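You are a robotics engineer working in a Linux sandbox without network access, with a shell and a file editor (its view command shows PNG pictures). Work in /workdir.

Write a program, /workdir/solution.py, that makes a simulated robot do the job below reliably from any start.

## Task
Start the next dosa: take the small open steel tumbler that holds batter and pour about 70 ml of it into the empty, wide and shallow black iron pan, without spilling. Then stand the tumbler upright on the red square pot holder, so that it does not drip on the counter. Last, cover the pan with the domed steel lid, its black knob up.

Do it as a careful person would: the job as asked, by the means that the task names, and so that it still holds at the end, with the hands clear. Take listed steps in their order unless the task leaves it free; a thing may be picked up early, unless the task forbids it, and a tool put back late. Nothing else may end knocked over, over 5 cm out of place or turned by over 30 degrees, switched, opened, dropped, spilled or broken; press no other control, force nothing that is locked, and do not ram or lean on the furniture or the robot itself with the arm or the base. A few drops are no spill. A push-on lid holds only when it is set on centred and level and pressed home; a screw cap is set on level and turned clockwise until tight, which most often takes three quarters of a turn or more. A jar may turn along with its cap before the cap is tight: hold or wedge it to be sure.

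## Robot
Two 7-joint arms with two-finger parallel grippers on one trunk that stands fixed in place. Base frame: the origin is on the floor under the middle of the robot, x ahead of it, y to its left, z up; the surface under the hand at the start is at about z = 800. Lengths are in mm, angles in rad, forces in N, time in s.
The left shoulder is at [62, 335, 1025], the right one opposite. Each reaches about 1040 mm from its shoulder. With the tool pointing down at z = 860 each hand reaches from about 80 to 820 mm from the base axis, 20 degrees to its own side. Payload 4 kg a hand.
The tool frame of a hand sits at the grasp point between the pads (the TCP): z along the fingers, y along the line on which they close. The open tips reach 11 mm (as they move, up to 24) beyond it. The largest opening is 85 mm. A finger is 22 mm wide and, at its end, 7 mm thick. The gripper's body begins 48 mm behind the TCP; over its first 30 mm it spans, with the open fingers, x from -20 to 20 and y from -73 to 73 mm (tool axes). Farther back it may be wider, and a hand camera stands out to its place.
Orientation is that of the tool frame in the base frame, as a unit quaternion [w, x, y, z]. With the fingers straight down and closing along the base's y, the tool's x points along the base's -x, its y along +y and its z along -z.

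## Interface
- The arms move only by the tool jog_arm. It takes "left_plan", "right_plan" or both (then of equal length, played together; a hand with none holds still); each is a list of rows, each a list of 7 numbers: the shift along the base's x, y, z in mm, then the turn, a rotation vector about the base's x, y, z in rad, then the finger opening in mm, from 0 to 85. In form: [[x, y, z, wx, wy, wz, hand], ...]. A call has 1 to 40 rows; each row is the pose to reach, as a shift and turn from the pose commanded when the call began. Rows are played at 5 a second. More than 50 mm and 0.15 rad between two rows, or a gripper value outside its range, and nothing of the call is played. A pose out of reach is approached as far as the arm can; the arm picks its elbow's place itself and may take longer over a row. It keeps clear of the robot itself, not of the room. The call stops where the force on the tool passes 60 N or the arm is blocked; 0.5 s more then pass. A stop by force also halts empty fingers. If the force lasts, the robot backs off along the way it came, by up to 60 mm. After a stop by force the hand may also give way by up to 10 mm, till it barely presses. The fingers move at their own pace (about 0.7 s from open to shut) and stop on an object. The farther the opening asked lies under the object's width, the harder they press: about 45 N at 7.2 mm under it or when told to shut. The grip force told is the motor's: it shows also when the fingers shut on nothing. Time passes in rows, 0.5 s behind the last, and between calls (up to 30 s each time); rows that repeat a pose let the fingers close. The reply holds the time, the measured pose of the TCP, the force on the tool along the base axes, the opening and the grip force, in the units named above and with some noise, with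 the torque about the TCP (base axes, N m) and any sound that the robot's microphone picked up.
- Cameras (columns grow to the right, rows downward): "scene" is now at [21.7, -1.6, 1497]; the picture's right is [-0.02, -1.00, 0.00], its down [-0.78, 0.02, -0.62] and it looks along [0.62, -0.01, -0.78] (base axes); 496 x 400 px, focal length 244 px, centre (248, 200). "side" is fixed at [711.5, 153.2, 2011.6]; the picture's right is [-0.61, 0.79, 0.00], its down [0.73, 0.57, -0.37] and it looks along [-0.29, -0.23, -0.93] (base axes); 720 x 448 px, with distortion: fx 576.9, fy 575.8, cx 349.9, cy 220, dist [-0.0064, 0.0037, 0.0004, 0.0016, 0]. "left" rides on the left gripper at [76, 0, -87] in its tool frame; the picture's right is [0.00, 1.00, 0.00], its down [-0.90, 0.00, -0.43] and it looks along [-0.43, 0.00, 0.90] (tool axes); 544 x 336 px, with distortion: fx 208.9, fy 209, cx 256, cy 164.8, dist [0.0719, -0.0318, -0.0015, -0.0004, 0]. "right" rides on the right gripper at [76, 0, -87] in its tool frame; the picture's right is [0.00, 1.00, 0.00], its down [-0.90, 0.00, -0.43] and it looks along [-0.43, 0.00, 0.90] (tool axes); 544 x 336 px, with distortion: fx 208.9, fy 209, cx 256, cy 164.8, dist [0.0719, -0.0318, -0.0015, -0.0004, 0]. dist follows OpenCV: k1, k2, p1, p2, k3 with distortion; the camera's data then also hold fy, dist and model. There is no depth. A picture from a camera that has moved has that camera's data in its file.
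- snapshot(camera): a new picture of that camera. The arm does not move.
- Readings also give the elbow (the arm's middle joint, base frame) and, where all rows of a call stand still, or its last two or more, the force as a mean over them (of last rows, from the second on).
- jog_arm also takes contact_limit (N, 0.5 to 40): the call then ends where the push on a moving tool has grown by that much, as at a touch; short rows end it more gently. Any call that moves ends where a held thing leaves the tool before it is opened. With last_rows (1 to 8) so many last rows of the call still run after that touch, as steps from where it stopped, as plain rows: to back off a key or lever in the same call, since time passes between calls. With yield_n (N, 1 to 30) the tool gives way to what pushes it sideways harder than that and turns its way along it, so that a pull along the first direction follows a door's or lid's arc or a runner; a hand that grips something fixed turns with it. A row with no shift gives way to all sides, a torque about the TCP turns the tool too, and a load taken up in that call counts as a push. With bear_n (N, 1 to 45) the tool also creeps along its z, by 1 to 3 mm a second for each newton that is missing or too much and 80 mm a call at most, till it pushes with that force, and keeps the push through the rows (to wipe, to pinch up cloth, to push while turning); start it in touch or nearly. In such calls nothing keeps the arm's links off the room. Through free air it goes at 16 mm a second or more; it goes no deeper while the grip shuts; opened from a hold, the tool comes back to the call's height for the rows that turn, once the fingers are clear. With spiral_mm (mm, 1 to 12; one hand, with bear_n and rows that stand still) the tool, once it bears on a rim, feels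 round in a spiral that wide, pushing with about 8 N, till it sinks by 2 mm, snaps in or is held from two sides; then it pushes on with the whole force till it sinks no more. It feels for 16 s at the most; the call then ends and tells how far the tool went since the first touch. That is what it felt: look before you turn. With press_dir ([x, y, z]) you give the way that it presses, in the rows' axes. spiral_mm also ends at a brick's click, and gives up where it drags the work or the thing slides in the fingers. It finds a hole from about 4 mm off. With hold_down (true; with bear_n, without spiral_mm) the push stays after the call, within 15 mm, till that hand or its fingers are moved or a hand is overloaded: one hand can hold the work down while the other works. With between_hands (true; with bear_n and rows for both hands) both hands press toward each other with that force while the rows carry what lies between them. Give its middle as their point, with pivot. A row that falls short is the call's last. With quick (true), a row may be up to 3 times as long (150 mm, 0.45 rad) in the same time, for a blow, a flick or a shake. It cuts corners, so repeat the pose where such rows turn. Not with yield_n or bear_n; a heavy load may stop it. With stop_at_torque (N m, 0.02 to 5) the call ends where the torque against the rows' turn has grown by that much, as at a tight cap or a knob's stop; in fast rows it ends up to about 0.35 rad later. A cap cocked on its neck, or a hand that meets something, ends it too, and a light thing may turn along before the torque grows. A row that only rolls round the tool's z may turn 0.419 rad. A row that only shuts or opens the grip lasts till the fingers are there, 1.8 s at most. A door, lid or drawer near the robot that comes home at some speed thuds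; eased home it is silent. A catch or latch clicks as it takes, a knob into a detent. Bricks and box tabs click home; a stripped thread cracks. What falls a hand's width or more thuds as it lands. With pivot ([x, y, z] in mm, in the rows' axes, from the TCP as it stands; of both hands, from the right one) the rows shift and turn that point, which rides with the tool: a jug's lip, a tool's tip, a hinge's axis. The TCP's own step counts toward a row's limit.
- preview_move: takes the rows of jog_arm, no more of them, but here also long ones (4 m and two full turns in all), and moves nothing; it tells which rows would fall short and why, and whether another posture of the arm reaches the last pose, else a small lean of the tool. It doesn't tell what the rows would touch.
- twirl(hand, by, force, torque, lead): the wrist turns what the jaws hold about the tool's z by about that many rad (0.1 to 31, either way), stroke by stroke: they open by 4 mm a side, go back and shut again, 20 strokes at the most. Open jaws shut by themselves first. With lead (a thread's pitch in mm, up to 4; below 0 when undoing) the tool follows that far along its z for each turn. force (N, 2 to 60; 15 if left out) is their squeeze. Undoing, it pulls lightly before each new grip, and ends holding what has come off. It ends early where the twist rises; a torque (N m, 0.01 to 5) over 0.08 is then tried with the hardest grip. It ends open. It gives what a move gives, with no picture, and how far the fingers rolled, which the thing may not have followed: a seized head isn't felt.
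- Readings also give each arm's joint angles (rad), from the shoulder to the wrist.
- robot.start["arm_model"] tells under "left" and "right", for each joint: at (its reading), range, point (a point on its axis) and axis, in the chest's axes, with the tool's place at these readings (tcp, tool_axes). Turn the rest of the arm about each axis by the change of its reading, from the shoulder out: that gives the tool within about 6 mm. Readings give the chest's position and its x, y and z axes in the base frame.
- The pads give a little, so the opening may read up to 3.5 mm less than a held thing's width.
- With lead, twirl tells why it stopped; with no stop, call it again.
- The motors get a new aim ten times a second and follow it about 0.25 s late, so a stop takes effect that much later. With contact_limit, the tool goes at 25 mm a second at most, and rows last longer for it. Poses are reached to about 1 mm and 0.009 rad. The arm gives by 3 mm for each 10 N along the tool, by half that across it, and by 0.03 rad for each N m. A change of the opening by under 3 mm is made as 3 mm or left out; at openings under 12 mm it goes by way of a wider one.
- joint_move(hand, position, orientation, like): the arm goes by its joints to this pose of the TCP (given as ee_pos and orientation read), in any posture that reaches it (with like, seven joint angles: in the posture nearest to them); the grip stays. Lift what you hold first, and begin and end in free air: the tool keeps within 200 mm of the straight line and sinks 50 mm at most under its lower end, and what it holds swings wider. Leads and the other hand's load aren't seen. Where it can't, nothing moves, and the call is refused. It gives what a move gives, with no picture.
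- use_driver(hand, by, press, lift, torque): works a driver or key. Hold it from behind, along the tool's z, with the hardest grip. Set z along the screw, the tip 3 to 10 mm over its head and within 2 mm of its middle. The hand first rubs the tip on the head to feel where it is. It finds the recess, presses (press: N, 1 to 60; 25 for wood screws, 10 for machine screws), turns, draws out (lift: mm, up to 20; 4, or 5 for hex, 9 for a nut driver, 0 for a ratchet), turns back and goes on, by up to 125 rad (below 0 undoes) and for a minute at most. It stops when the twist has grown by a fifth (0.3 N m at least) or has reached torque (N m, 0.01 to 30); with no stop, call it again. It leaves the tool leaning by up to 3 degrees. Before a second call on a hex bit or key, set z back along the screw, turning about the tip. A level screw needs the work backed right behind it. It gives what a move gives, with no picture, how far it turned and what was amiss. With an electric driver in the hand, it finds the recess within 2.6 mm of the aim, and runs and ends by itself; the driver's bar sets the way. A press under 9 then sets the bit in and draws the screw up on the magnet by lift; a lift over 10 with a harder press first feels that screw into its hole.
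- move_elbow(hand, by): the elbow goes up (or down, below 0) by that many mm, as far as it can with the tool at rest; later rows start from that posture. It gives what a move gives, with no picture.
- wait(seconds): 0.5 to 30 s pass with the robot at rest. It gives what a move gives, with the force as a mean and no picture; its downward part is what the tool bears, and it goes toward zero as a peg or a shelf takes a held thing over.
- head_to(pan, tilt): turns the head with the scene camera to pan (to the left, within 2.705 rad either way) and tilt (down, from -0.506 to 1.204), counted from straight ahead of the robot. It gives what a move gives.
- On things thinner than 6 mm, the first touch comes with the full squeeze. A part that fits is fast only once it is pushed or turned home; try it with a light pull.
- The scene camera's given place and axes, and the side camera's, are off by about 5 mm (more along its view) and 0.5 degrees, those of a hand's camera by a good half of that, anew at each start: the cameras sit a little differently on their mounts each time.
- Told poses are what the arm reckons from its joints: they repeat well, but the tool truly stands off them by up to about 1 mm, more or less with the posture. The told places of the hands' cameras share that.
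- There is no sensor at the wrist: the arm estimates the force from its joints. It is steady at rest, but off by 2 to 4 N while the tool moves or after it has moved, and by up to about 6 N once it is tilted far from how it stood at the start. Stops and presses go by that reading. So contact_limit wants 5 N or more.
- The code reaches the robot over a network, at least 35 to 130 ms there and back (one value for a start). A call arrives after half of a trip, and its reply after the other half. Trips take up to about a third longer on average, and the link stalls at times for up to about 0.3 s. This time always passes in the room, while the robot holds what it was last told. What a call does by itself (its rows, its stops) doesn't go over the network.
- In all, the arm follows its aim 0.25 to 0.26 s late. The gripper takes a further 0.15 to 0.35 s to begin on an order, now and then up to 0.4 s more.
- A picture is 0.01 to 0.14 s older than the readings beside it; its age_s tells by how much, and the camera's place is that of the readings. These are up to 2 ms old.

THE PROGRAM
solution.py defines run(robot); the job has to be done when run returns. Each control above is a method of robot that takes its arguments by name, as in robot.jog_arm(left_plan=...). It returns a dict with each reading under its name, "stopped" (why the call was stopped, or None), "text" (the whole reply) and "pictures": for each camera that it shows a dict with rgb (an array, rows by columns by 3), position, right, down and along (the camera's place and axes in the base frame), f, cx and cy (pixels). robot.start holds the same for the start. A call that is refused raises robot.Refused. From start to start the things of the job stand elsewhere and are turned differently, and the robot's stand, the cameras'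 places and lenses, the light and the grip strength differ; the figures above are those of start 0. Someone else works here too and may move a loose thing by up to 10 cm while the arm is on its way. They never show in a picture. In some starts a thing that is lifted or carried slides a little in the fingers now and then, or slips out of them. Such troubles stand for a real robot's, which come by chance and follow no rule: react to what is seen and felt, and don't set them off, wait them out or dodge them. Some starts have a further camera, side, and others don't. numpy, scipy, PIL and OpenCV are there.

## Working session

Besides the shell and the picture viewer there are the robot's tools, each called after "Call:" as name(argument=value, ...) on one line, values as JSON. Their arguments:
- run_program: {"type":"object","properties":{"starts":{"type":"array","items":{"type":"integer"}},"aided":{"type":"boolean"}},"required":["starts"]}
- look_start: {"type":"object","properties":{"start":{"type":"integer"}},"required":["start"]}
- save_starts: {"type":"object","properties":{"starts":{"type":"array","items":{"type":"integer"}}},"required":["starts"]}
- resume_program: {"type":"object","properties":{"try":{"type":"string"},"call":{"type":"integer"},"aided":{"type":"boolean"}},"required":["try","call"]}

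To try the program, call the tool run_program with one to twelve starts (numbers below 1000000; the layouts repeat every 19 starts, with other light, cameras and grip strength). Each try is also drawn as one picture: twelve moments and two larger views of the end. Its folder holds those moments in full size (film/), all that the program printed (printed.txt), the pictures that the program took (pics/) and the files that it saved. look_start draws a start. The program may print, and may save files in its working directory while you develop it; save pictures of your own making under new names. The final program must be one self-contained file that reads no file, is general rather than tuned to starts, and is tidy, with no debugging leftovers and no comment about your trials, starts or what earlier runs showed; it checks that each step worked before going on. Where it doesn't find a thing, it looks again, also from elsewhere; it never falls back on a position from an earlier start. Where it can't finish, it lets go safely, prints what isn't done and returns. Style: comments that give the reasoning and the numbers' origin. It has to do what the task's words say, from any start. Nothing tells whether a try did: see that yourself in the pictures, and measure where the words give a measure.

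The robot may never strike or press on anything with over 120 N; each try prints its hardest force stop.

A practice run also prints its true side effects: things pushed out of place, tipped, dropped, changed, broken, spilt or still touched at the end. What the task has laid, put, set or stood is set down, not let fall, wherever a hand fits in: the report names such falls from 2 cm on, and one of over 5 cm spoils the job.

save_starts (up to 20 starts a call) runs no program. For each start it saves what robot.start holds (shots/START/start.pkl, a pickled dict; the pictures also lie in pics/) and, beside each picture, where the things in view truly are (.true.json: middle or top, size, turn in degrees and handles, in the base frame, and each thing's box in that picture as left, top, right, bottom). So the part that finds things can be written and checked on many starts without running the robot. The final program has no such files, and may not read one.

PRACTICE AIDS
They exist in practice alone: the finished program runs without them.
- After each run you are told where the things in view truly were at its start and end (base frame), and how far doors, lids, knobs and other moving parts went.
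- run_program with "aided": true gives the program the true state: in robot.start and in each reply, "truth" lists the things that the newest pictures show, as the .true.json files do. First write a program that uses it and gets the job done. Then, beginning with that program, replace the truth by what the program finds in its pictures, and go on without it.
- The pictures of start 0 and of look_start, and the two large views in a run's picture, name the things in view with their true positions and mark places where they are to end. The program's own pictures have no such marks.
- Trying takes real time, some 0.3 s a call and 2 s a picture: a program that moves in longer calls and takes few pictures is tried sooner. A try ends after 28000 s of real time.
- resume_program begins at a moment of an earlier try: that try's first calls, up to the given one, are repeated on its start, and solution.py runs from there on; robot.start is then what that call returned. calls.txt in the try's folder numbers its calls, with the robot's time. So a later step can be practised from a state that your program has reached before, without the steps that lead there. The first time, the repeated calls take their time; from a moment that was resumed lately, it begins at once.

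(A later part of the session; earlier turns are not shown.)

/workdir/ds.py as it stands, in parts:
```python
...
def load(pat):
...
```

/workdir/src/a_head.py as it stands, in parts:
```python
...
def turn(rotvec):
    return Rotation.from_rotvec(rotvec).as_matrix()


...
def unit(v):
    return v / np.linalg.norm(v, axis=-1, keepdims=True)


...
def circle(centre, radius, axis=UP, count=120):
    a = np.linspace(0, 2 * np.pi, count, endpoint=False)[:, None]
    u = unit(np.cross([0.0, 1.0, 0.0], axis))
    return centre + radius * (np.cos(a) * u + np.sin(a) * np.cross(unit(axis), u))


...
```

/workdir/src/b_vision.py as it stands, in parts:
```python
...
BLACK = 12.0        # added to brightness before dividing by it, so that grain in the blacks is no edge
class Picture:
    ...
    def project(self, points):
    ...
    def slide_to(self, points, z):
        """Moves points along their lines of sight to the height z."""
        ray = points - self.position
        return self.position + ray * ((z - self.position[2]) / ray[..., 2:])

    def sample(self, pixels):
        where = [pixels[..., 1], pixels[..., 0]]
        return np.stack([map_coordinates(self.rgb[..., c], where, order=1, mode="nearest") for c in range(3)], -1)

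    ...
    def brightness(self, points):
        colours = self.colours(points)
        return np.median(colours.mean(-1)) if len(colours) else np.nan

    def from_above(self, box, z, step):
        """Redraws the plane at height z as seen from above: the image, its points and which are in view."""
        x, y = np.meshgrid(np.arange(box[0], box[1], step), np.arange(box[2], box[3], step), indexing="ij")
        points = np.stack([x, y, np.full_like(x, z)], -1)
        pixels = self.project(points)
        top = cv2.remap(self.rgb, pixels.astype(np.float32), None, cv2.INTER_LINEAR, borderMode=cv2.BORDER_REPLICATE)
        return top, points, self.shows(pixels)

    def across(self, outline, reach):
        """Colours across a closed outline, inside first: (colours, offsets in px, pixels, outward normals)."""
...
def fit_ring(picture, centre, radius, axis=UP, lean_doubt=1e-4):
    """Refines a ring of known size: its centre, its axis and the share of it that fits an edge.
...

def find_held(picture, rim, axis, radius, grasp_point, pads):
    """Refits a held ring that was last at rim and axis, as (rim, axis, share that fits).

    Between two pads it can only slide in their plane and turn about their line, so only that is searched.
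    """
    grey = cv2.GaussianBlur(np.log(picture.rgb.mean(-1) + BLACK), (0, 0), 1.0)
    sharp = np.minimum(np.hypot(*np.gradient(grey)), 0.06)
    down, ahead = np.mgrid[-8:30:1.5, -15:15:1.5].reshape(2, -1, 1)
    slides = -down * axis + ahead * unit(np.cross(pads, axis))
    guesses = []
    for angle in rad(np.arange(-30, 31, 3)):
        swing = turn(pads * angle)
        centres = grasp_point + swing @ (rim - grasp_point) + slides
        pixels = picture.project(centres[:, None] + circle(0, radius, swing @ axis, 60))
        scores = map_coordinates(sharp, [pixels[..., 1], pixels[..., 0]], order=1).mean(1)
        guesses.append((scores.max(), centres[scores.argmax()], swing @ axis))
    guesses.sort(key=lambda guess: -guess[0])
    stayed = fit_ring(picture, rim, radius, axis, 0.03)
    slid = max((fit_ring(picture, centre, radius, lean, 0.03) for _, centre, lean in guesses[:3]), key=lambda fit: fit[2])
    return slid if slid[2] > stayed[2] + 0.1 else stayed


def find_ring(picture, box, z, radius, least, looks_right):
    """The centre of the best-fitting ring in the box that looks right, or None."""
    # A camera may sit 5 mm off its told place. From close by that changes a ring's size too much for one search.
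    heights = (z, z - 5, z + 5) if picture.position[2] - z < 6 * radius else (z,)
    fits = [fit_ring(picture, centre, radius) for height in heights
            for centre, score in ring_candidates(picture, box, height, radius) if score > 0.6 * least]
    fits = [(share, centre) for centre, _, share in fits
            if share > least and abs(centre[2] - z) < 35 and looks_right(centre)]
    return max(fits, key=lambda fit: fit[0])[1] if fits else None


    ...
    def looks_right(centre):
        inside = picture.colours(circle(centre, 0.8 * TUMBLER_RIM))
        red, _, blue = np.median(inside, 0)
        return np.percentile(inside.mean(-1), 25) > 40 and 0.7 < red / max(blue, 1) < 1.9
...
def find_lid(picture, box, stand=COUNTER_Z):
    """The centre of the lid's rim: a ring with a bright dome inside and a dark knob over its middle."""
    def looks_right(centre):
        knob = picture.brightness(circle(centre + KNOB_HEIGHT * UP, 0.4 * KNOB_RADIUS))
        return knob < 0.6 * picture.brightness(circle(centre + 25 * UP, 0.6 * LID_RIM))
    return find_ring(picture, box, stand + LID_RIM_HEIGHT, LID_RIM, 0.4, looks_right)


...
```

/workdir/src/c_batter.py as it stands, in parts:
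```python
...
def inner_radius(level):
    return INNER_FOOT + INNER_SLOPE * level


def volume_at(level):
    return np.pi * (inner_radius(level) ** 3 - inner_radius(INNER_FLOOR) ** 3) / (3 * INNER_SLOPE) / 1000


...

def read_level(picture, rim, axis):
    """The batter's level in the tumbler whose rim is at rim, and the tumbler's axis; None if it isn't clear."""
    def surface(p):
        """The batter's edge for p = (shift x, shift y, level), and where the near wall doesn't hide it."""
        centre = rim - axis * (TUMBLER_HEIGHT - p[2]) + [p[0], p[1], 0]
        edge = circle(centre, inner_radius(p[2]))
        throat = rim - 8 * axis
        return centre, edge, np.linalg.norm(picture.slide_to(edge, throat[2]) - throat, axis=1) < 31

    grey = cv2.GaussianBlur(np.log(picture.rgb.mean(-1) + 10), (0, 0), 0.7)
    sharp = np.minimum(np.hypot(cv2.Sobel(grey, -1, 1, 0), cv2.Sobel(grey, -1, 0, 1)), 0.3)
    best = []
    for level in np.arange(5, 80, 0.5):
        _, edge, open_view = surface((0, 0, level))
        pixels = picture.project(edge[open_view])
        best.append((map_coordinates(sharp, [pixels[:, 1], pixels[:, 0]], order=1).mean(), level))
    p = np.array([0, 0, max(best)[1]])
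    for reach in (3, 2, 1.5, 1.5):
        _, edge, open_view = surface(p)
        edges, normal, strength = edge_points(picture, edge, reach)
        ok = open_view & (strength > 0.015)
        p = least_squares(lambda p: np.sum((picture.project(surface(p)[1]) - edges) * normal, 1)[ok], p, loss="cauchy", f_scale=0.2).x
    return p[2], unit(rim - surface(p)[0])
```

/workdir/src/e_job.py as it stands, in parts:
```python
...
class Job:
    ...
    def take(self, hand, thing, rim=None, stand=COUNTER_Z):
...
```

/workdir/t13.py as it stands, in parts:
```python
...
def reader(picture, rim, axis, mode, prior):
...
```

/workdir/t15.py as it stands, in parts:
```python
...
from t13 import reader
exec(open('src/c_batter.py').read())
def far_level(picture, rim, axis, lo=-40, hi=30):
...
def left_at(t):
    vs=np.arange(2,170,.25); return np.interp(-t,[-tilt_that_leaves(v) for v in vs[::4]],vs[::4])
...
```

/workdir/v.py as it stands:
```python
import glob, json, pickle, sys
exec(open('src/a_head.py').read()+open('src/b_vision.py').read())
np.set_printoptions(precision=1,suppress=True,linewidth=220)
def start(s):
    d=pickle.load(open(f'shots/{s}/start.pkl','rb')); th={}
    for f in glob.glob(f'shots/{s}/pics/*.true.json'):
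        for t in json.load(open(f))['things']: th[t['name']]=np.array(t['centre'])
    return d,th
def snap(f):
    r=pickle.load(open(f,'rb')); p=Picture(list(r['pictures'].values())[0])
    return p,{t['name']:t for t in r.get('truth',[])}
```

View /workdir/runs/008_start4/film.png

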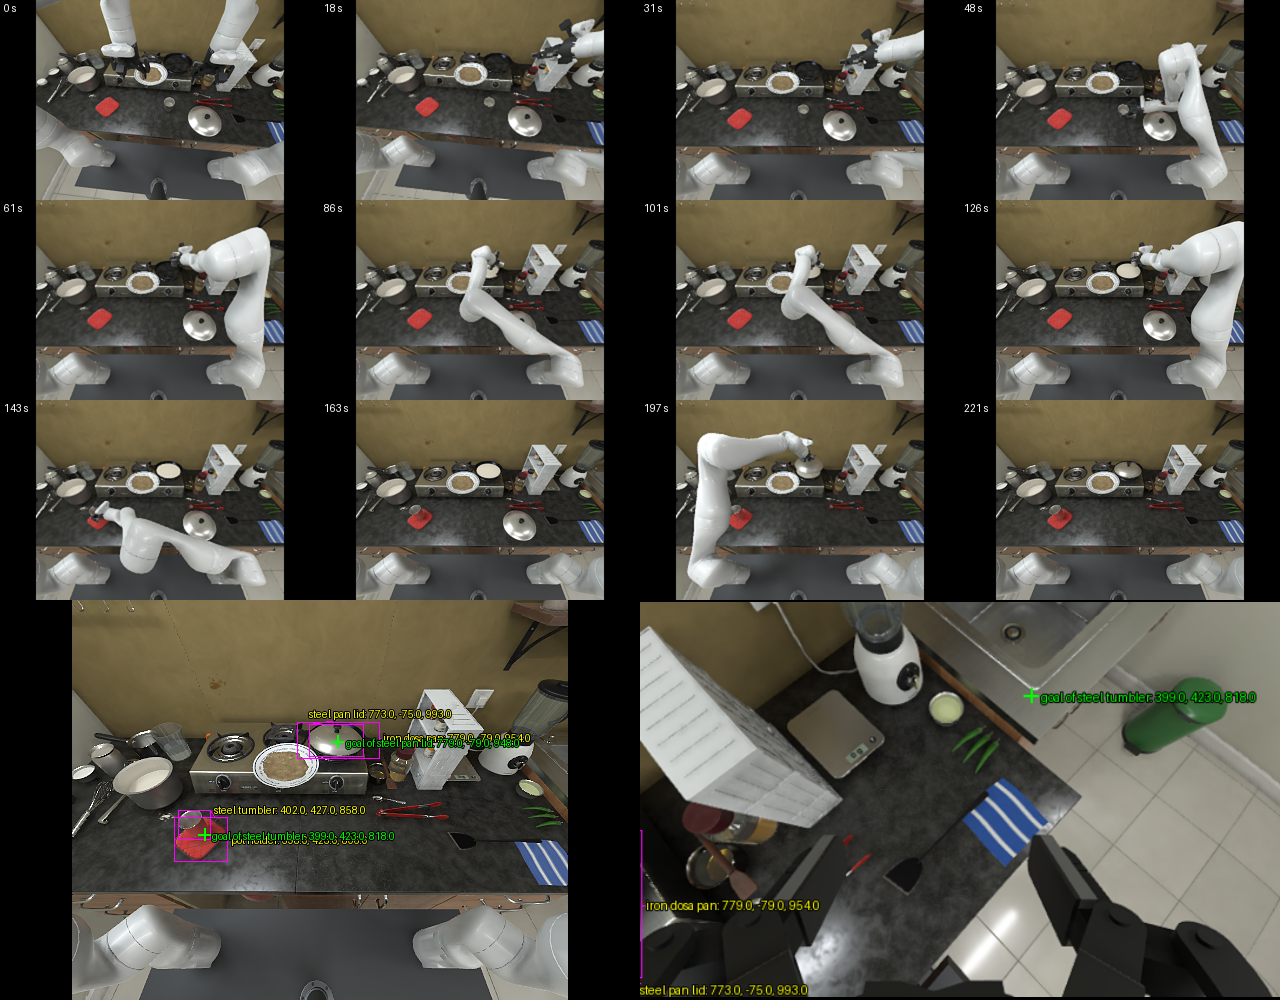

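```bash
cd /workdir && python3 - <<'E'
from v import *
p,t=snap('runs/008_start4/snap_067_left_close_in-take.pkl'); print(t['steel pan lid']); print(t['iron dosa pan'] if 'iron dosa pan' in t else '')
ims=[]
for f,z in (('snap_067_left_close_in-take',861),('snap_069_left_close_in-take',861),('snap_073_left_check_load-check_load',861),('snap_087_left_cover_pan-persist',1022),('snap_091_scene_last_look-persist',1022),('snap_023_right_locate_pan-pour',0)):
    p,t=snap('runs/008_start4/'+f+'.pkl')
    if z==0: continue
    c=np.array([*t['steel pan lid']['centre'][:2],z]); u=p.project(c); r=int(60*p.matrix[0,0]/np.linalg.norm(c-p.position))
    im=cv2.getRectSubPix(p.rgb[:,:,::-1].astype(np.uint8),(2*r,2*r),tuple(map(float,u))); ims.append(cv2.resize(im,(300,300),interpolation=cv2.INTER_CUBIC))
cv2.imwrite('viz/a.png',np.hstack(ims))
E
grep -n "knob\|KNOB" t*.py probe*.py fit.py | head
```

```text
{'name': 'steel pan lid', 'centre': [349.0, -290.0, 832.0], 'size': [232.0, 232.0, 64.0], 'yaw': 179.0, 'tilt': 0, 'foot_top_z': [800.0, 864.0]}
{'name': 'iron dosa pan', 'centre': [779.0, -79.0, 954.0], 'size': [351.0, 251.0, 26.0], 'yaw': -101.0, 'tilt': 0, 'foot_top_z': [941.0, 967.0]}
t17.py:3:    return [p.brightness(circle(c+KNOB_HEIGHT*UP,.4*KNOB_RADIUS)),p.brightness(circle(c+25*UP,.6*LID_RIM)),p.brightness(circle(c,.965*LID_RIM))]
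t17.py:7:def show(t,A): A=np.array(A); print(t,len(A),'knob/dome max %.2f'%np.max(A[:,0]/A[:,1]),'skirt/dome %.2f..%.2f'%(np.min(A[:,2]/A[:,1]),np.max(A[:,2]/A[:,1])),'skirt/knob %.2f..%.2f'%(np.min(A[:,2]/A[:,0]),np.max(A[:,2]/A[:,0])))
```

View /workdir/viz/a.png

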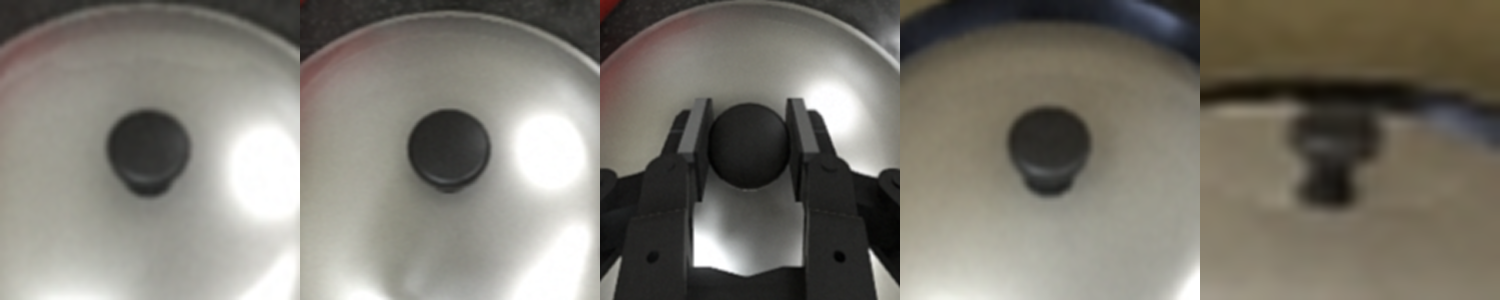

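```bash
cd /workdir && mkdir -p old/src_v2 && cp src/* old/src_v2/ && python3 - <<'E'
import re
s=open('src/b_vision.py').read()
old=s[s.index('def find_held'):s.index('def find_ring')]
new='''def find_held(picture, rim, axis, radius, grasp_point, pads, most_pivot):
    """Refits a held ring that was last at rim and axis, as (rim, axis, share that fits).

    Between two pads it can only slide in their plane and pivot about their line, so only that is searched.
    """
    down, ahead = np.mgrid[-8:30:1.5, -15:15:1.5].reshape(2, -1, 1)
    slides = -down * axis + ahead * unit(np.cross(pads, axis))
    sharpness = picture.sharpness(1.0, 0.06)
    guesses = []
    for angle in np.arange(-most_pivot, most_pivot + 0.01, rad(3)):
        swing = turn(pads * angle)
        centres = grasp_point + swing @ (rim - grasp_point) + slides
        scores = sharpness(centres[:, None] + circle(0, radius, swing @ axis, 60)).mean(1)
        guesses.append((scores.max(), centres[scores.argmax()], swing @ axis))
    guesses.sort(key=lambda guess: -guess[0])
    doubt = 0.03 if most_pivot else 1e-4
    stayed = fit_ring(picture, rim, radius, axis, doubt)
    slid = max((fit_ring(picture, centre, radius, lean, doubt) for _, centre, lean in guesses[:3]),
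               key=lambda fit: fit[2])
    return slid if slid[2] > stayed[2] + 0.1 else stayed


'''
s=s.replace(old,new)
s=s.replace('''    def from_above(self, box, z, step):''','''    def sharpness(self, blur, cap):
        """A function that tells how strong an edge shows at points; the cap keeps glints from outweighing all else."""
        grey = cv2.GaussianBlur(np.log(self.rgb.mean(-1) + BLACK), (0, 0), blur)
        slope = np.minimum(np.hypot(*np.gradient(grey)), cap)
        return lambda points: map_coordinates(slope, np.moveaxis(self.project(points), -1, 0)[::-1], order=1)

    def from_above(self, box, z, step):''')
s=s.replace('''    fits = [(share, centre) for centre, _, share in fits
            if share > least and abs(centre[2] - z) < 35 and looks_right(centre)]''','''    # A ring of another size fits too, but at a wrong distance. A true one is off by less than 4.5 % of that.
    fits = [(share, centre) for centre, _, share in fits if share > least
            and abs(centre[2] - z) < max(12, 0.045 * np.linalg.norm(centre - picture.position)) and looks_right(centre)]''')
s=s.replace('''    """The centre of the lid's rim: a ring with a bright dome inside and a dark knob over its middle."""''','''    """The centre of the lid's rim: a ring that is bright from its skirt up, with a dark knob over its middle."""''')
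s=s.replace('''        return knob < 0.6 * picture.brightness(circle(centre + 25 * UP, 0.6 * LID_RIM))''','''        return all(knob < 0.6 * picture.brightness(circle(centre + height * UP, share * LID_RIM))
                   for share, height in ((0.965, 0), (0.6, 25)))''')
open('src/b_vision.py','w').write(s)

s=open('src/c_batter.py').read()
s=s[:s.index('def read_level')]+'''def level_on_far_wall(picture, rim, axis):
    """The batter's level, where it meets the far wall: going up, the last sharp step from dark to light.

    It holds in any light, but is only as good as the axis.
    """
    far = unit(np.cross(axis, np.cross(rim - picture.position, axis)))
    bearings = rad(np.arange(-40, 31, 2.5))[:, None, None]
    levels = np.arange(0, 80, 0.25)[:, None]
    wall = rim + (levels - TUMBLER_HEIGHT) * axis \\
        + inner_radius(levels) * (np.cos(bearings) * far + np.sin(bearings) * np.cross(far, axis))
    grey = np.log(picture.sample(picture.project(wall)).mean(-1) + BLACK)
    rise = np.percentile(gaussian_filter1d(grey, 3, axis=1, order=1), 65, axis=0)
    step = rise - gaussian_filter1d(rise, 16)       # less the steel's own slow shading
    steps = levels[(step == maximum_filter(step, 9)) & (step > 0.35 * step.max())]
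    # The batter's shadowed margin makes a step as well, up to 9 mm under the true one.
    return steps[steps < levels[step.argmax()] + 9].max()


def level_by_outline(picture, rim, axis):
    """The batter's level, by a fit of its whole edge. It needs no exact axis, but a bright glint can mislead it."""
    def outline(p):
        """The batter's edge for p = (shift x, shift y, level), and where the near wall doesn't hide it."""
        edge = circle(rim + (p[2] - TUMBLER_HEIGHT) * axis + [p[0], p[1], 0], inner_radius(p[2]))
        throat = rim - 8 * axis         # where the lip begins to flare
        return edge, np.linalg.norm(picture.slide_to(edge, throat[2]) - throat, axis=1) < 31

    def clarity(level):
        edge, in_view = outline((0, 0, level))
        return sharpness(edge[in_view]).mean()

    def misses(p):
        return np.append(np.sum((picture.project(outline(p)[0]) - edges) * normal, 1)[usable], 0.03 * p[:2])

    sharpness = picture.sharpness(0.7, 0.04)
    p = np.array([0, 0, max(np.arange(4, 80, 0.5), key=clarity)])
    for reach in (3.5, 2.5, 2.5):
        edge, in_view = outline(p)
        strip, offsets, pixels, normal = picture.across(edge, reach + 2)
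        slope = np.abs(gaussian_filter1d(np.log(strip.mean(-1) + BLACK), 2, axis=1, order=1))
        # The outermost clear step is the edge; those inside it are shadows and glints on the batter.
        steps = (slope == maximum_filter(slope, (1, 3)))[:, 8:-8]
        steps &= slope[:, 8:-8] > np.maximum(0.005, 0.3 * slope[:, 8:-8].max(1, keepdims=True))
        edges = pixels + normal * np.where(steps, offsets[8:-8], -reach).max(1, keepdims=True)
        usable = in_view & steps.any(1)
        p = least_squares(misses, p, loss="cauchy", f_scale=0.3).x
    return p[2]
'''
open('src/c_batter.py','w').write(s)
E
cat > t18.py <<'E'
from ds import *
from t13 import reader
from t15 import far_level,left_at
exec(open('src/c_batter.py').read())
import time
D=load('runs/00[78]_*')
for k,es in D.items():
    def tool(e):
        l=pickle.load(open(e['f'],'rb'))['last']; w,x,y,z=l['right_orientation']; return Rotation.from_quat([x,y,z,w]).as_matrix()
    print(k,end=' ')
    for ph in range(4):
        up=[e for e in es if e['tilt']<6 and e['phase']==ph]
        if not up: continue
        ti=[e for e in es if e['tilt']>25 and e['phase']==ph-1]
        e=up[-1 if ph==0 else 0]
        m=left_at(rad(ti[-1]['tilt'])) if ti else volume_at(level_on_far_wall(es[1]['p'],es[1]['rim'],UP))
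        print('| m %.1f far %.1f free %.1f (old %.1f)'%(m,volume_at(level_on_far_wall(e['p'],e['rim'],e['axis'])),volume_at(level_by_outline(e['p'],e['rim'],e['axis'])),volume_at(reader(e['p'],e['rim'],e['axis'],'outer',10)[0][2])),end=' ')
    print()
E
python3 t18.py; for w in tumbler lid pan; do python3 fe.py $w 'runs/008_*'; done
```

```text
007_start2 | m 125.8 far 127.9 free 127.1 (old 127.0) | m 71.7 far 65.9 free 67.5 (old 67.5) | m 60.7 far 54.1 free 56.0 (old 55.8) 
008_start3 | m 113.2 far 111.8 free 116.4 (old 116.4) | m 57.9 far 55.4 free 58.6 (old 58.9) | m 54.0 far 46.3 free 52.5 (old 53.4) | m 41.2 far 34.5 free 41.6 (old 41.4) 
008_start4 | m 111.8 far 111.2 free 113.2 (old 113.2) | m 55.6 far 49.3 free 52.0 (old 51.9) | m 47.7 far 41.5 free 45.0 (old 45.3) 
008_start5 | m 95.6 far 94.9 free 98.1 (old 98.1) | m 40.9 far 38.0 free 41.0 (old 40.6) | m 27.4 far 26.4 free 29.3 (old 28.8) 
008_start6 | m 100.3 far 101.6 free 101.3 (old 101.4) | m 41.5 far 39.8 free 42.5 (old 42.5) | m 33.8 far 28.1 free 32.5 (old 32.3) 
008_start7 | m 98.9 far 98.9 free 99.0 (old 99.5) | m 38.1 far 31.0 free 34.4 (old 34.1) | m 32.0 far 22.5 free 27.8 (old 27.9) 
008_start8 | m 100.3 far 100.3 free 100.5 (old 100.6) | m 43.1 far 32.2 free 38.4 (old 38.5) | m 31.8 far 21.3 free 29.8 (old 29.8) 
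008_start3 006s:-15,2,7 009r:1,-0,-3 011r:2,1,-4 013r:2,1,-4 015r:2,1,-5 084r:1,-1,-3 115s:-19,-3,11
008_start4 006s:-5,8,17 009r:-2,1,2 011r:-3,-2,5 013r:-3,-2,5 015r:-2,-2,5 060r:-3,-0,4 091s:-3,-0,19
008_start5 005s:-16,2,7 008r:-2,2,-1 010r:-2,2,-2 012r:-2,2,-2 014r:-2,2,-2 061s:-15,-0,3 064r:-3,2,-2 066r:-2,3,-2 068r:-2,3,-3 070r:-1,3,-3 091r:-3,3,-1
008_start6 006s:-7,7,15 009r:1,-4,0 011r:1,-3,-0 013r:1,-4,0 015r:1,-3,0 060r:1,-1,-4 091s:-8,1,16
008_start7 006s:2,-1,20 009r:0,-1,3 011r:0,0,2 013r:1,-1,3 015r:1,-0,2 060r:-2,-1,4 091s:-4,-9,28
008_start8 005s:-2,-3,2 008r:1,0,4 010r:1,1,3 012r:1,0,3 014r:1,1,3 059r:0,-1,6
008_start3 088s:-7,3,1 091l:1,-1,-2 093l:1,-2,-4 095l:1,-2,-5 111l:3,-1,-2 115s:-18,6,4
008_start4 064s:2,10,5 067l:2,-2,-1 069l:1,-2,-2 071l:2,-2,-2 087l:2,1,-4 091s:13,7,1
008_start5 096s:-9,5,0 099l:4,-1,3 101l:4,-1,2 103l:4,-1,1
008_start6 064s:-1,8,10 067l:1,-3,1 069l:2,-3,-0 071l:2,-3,-1 087l:2,-0,-2 091s:-1,9,10
008_start7 064s:4,4,11 067l:-0,1,3 069l:0,1,2 071l:0,1,2 087l:-0,1,4 091s:-8,0,19
008_start8 063s:-2,-2,4 066l:6,3,0 068l:5,2,-1 070l:5,2,-1
008_start3 021s:-155,218,13 023r:3,1,-6 101l:1,-1,-3
008_start4 021s:-23,12,19 023r:-2,-0,5 077l:4,-4,-5
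008_start5 020s:1,4,-10 022r:1,4,-3 109l:5,3,-0
008_start6 021s:-2,8,9 023r:-2,-4,-1 077l:4,-2,-1
008_start7 021s:4,-2,11 023r:1,-1,-0 077l:-2,-2,-0
008_start8 020s:1,-5,-2 022r:3,2,2 076l:4,5,-2 080l:4,5,-2 084l:4,5,-2 088l:4,5,-2 092l:4,5,-2
```

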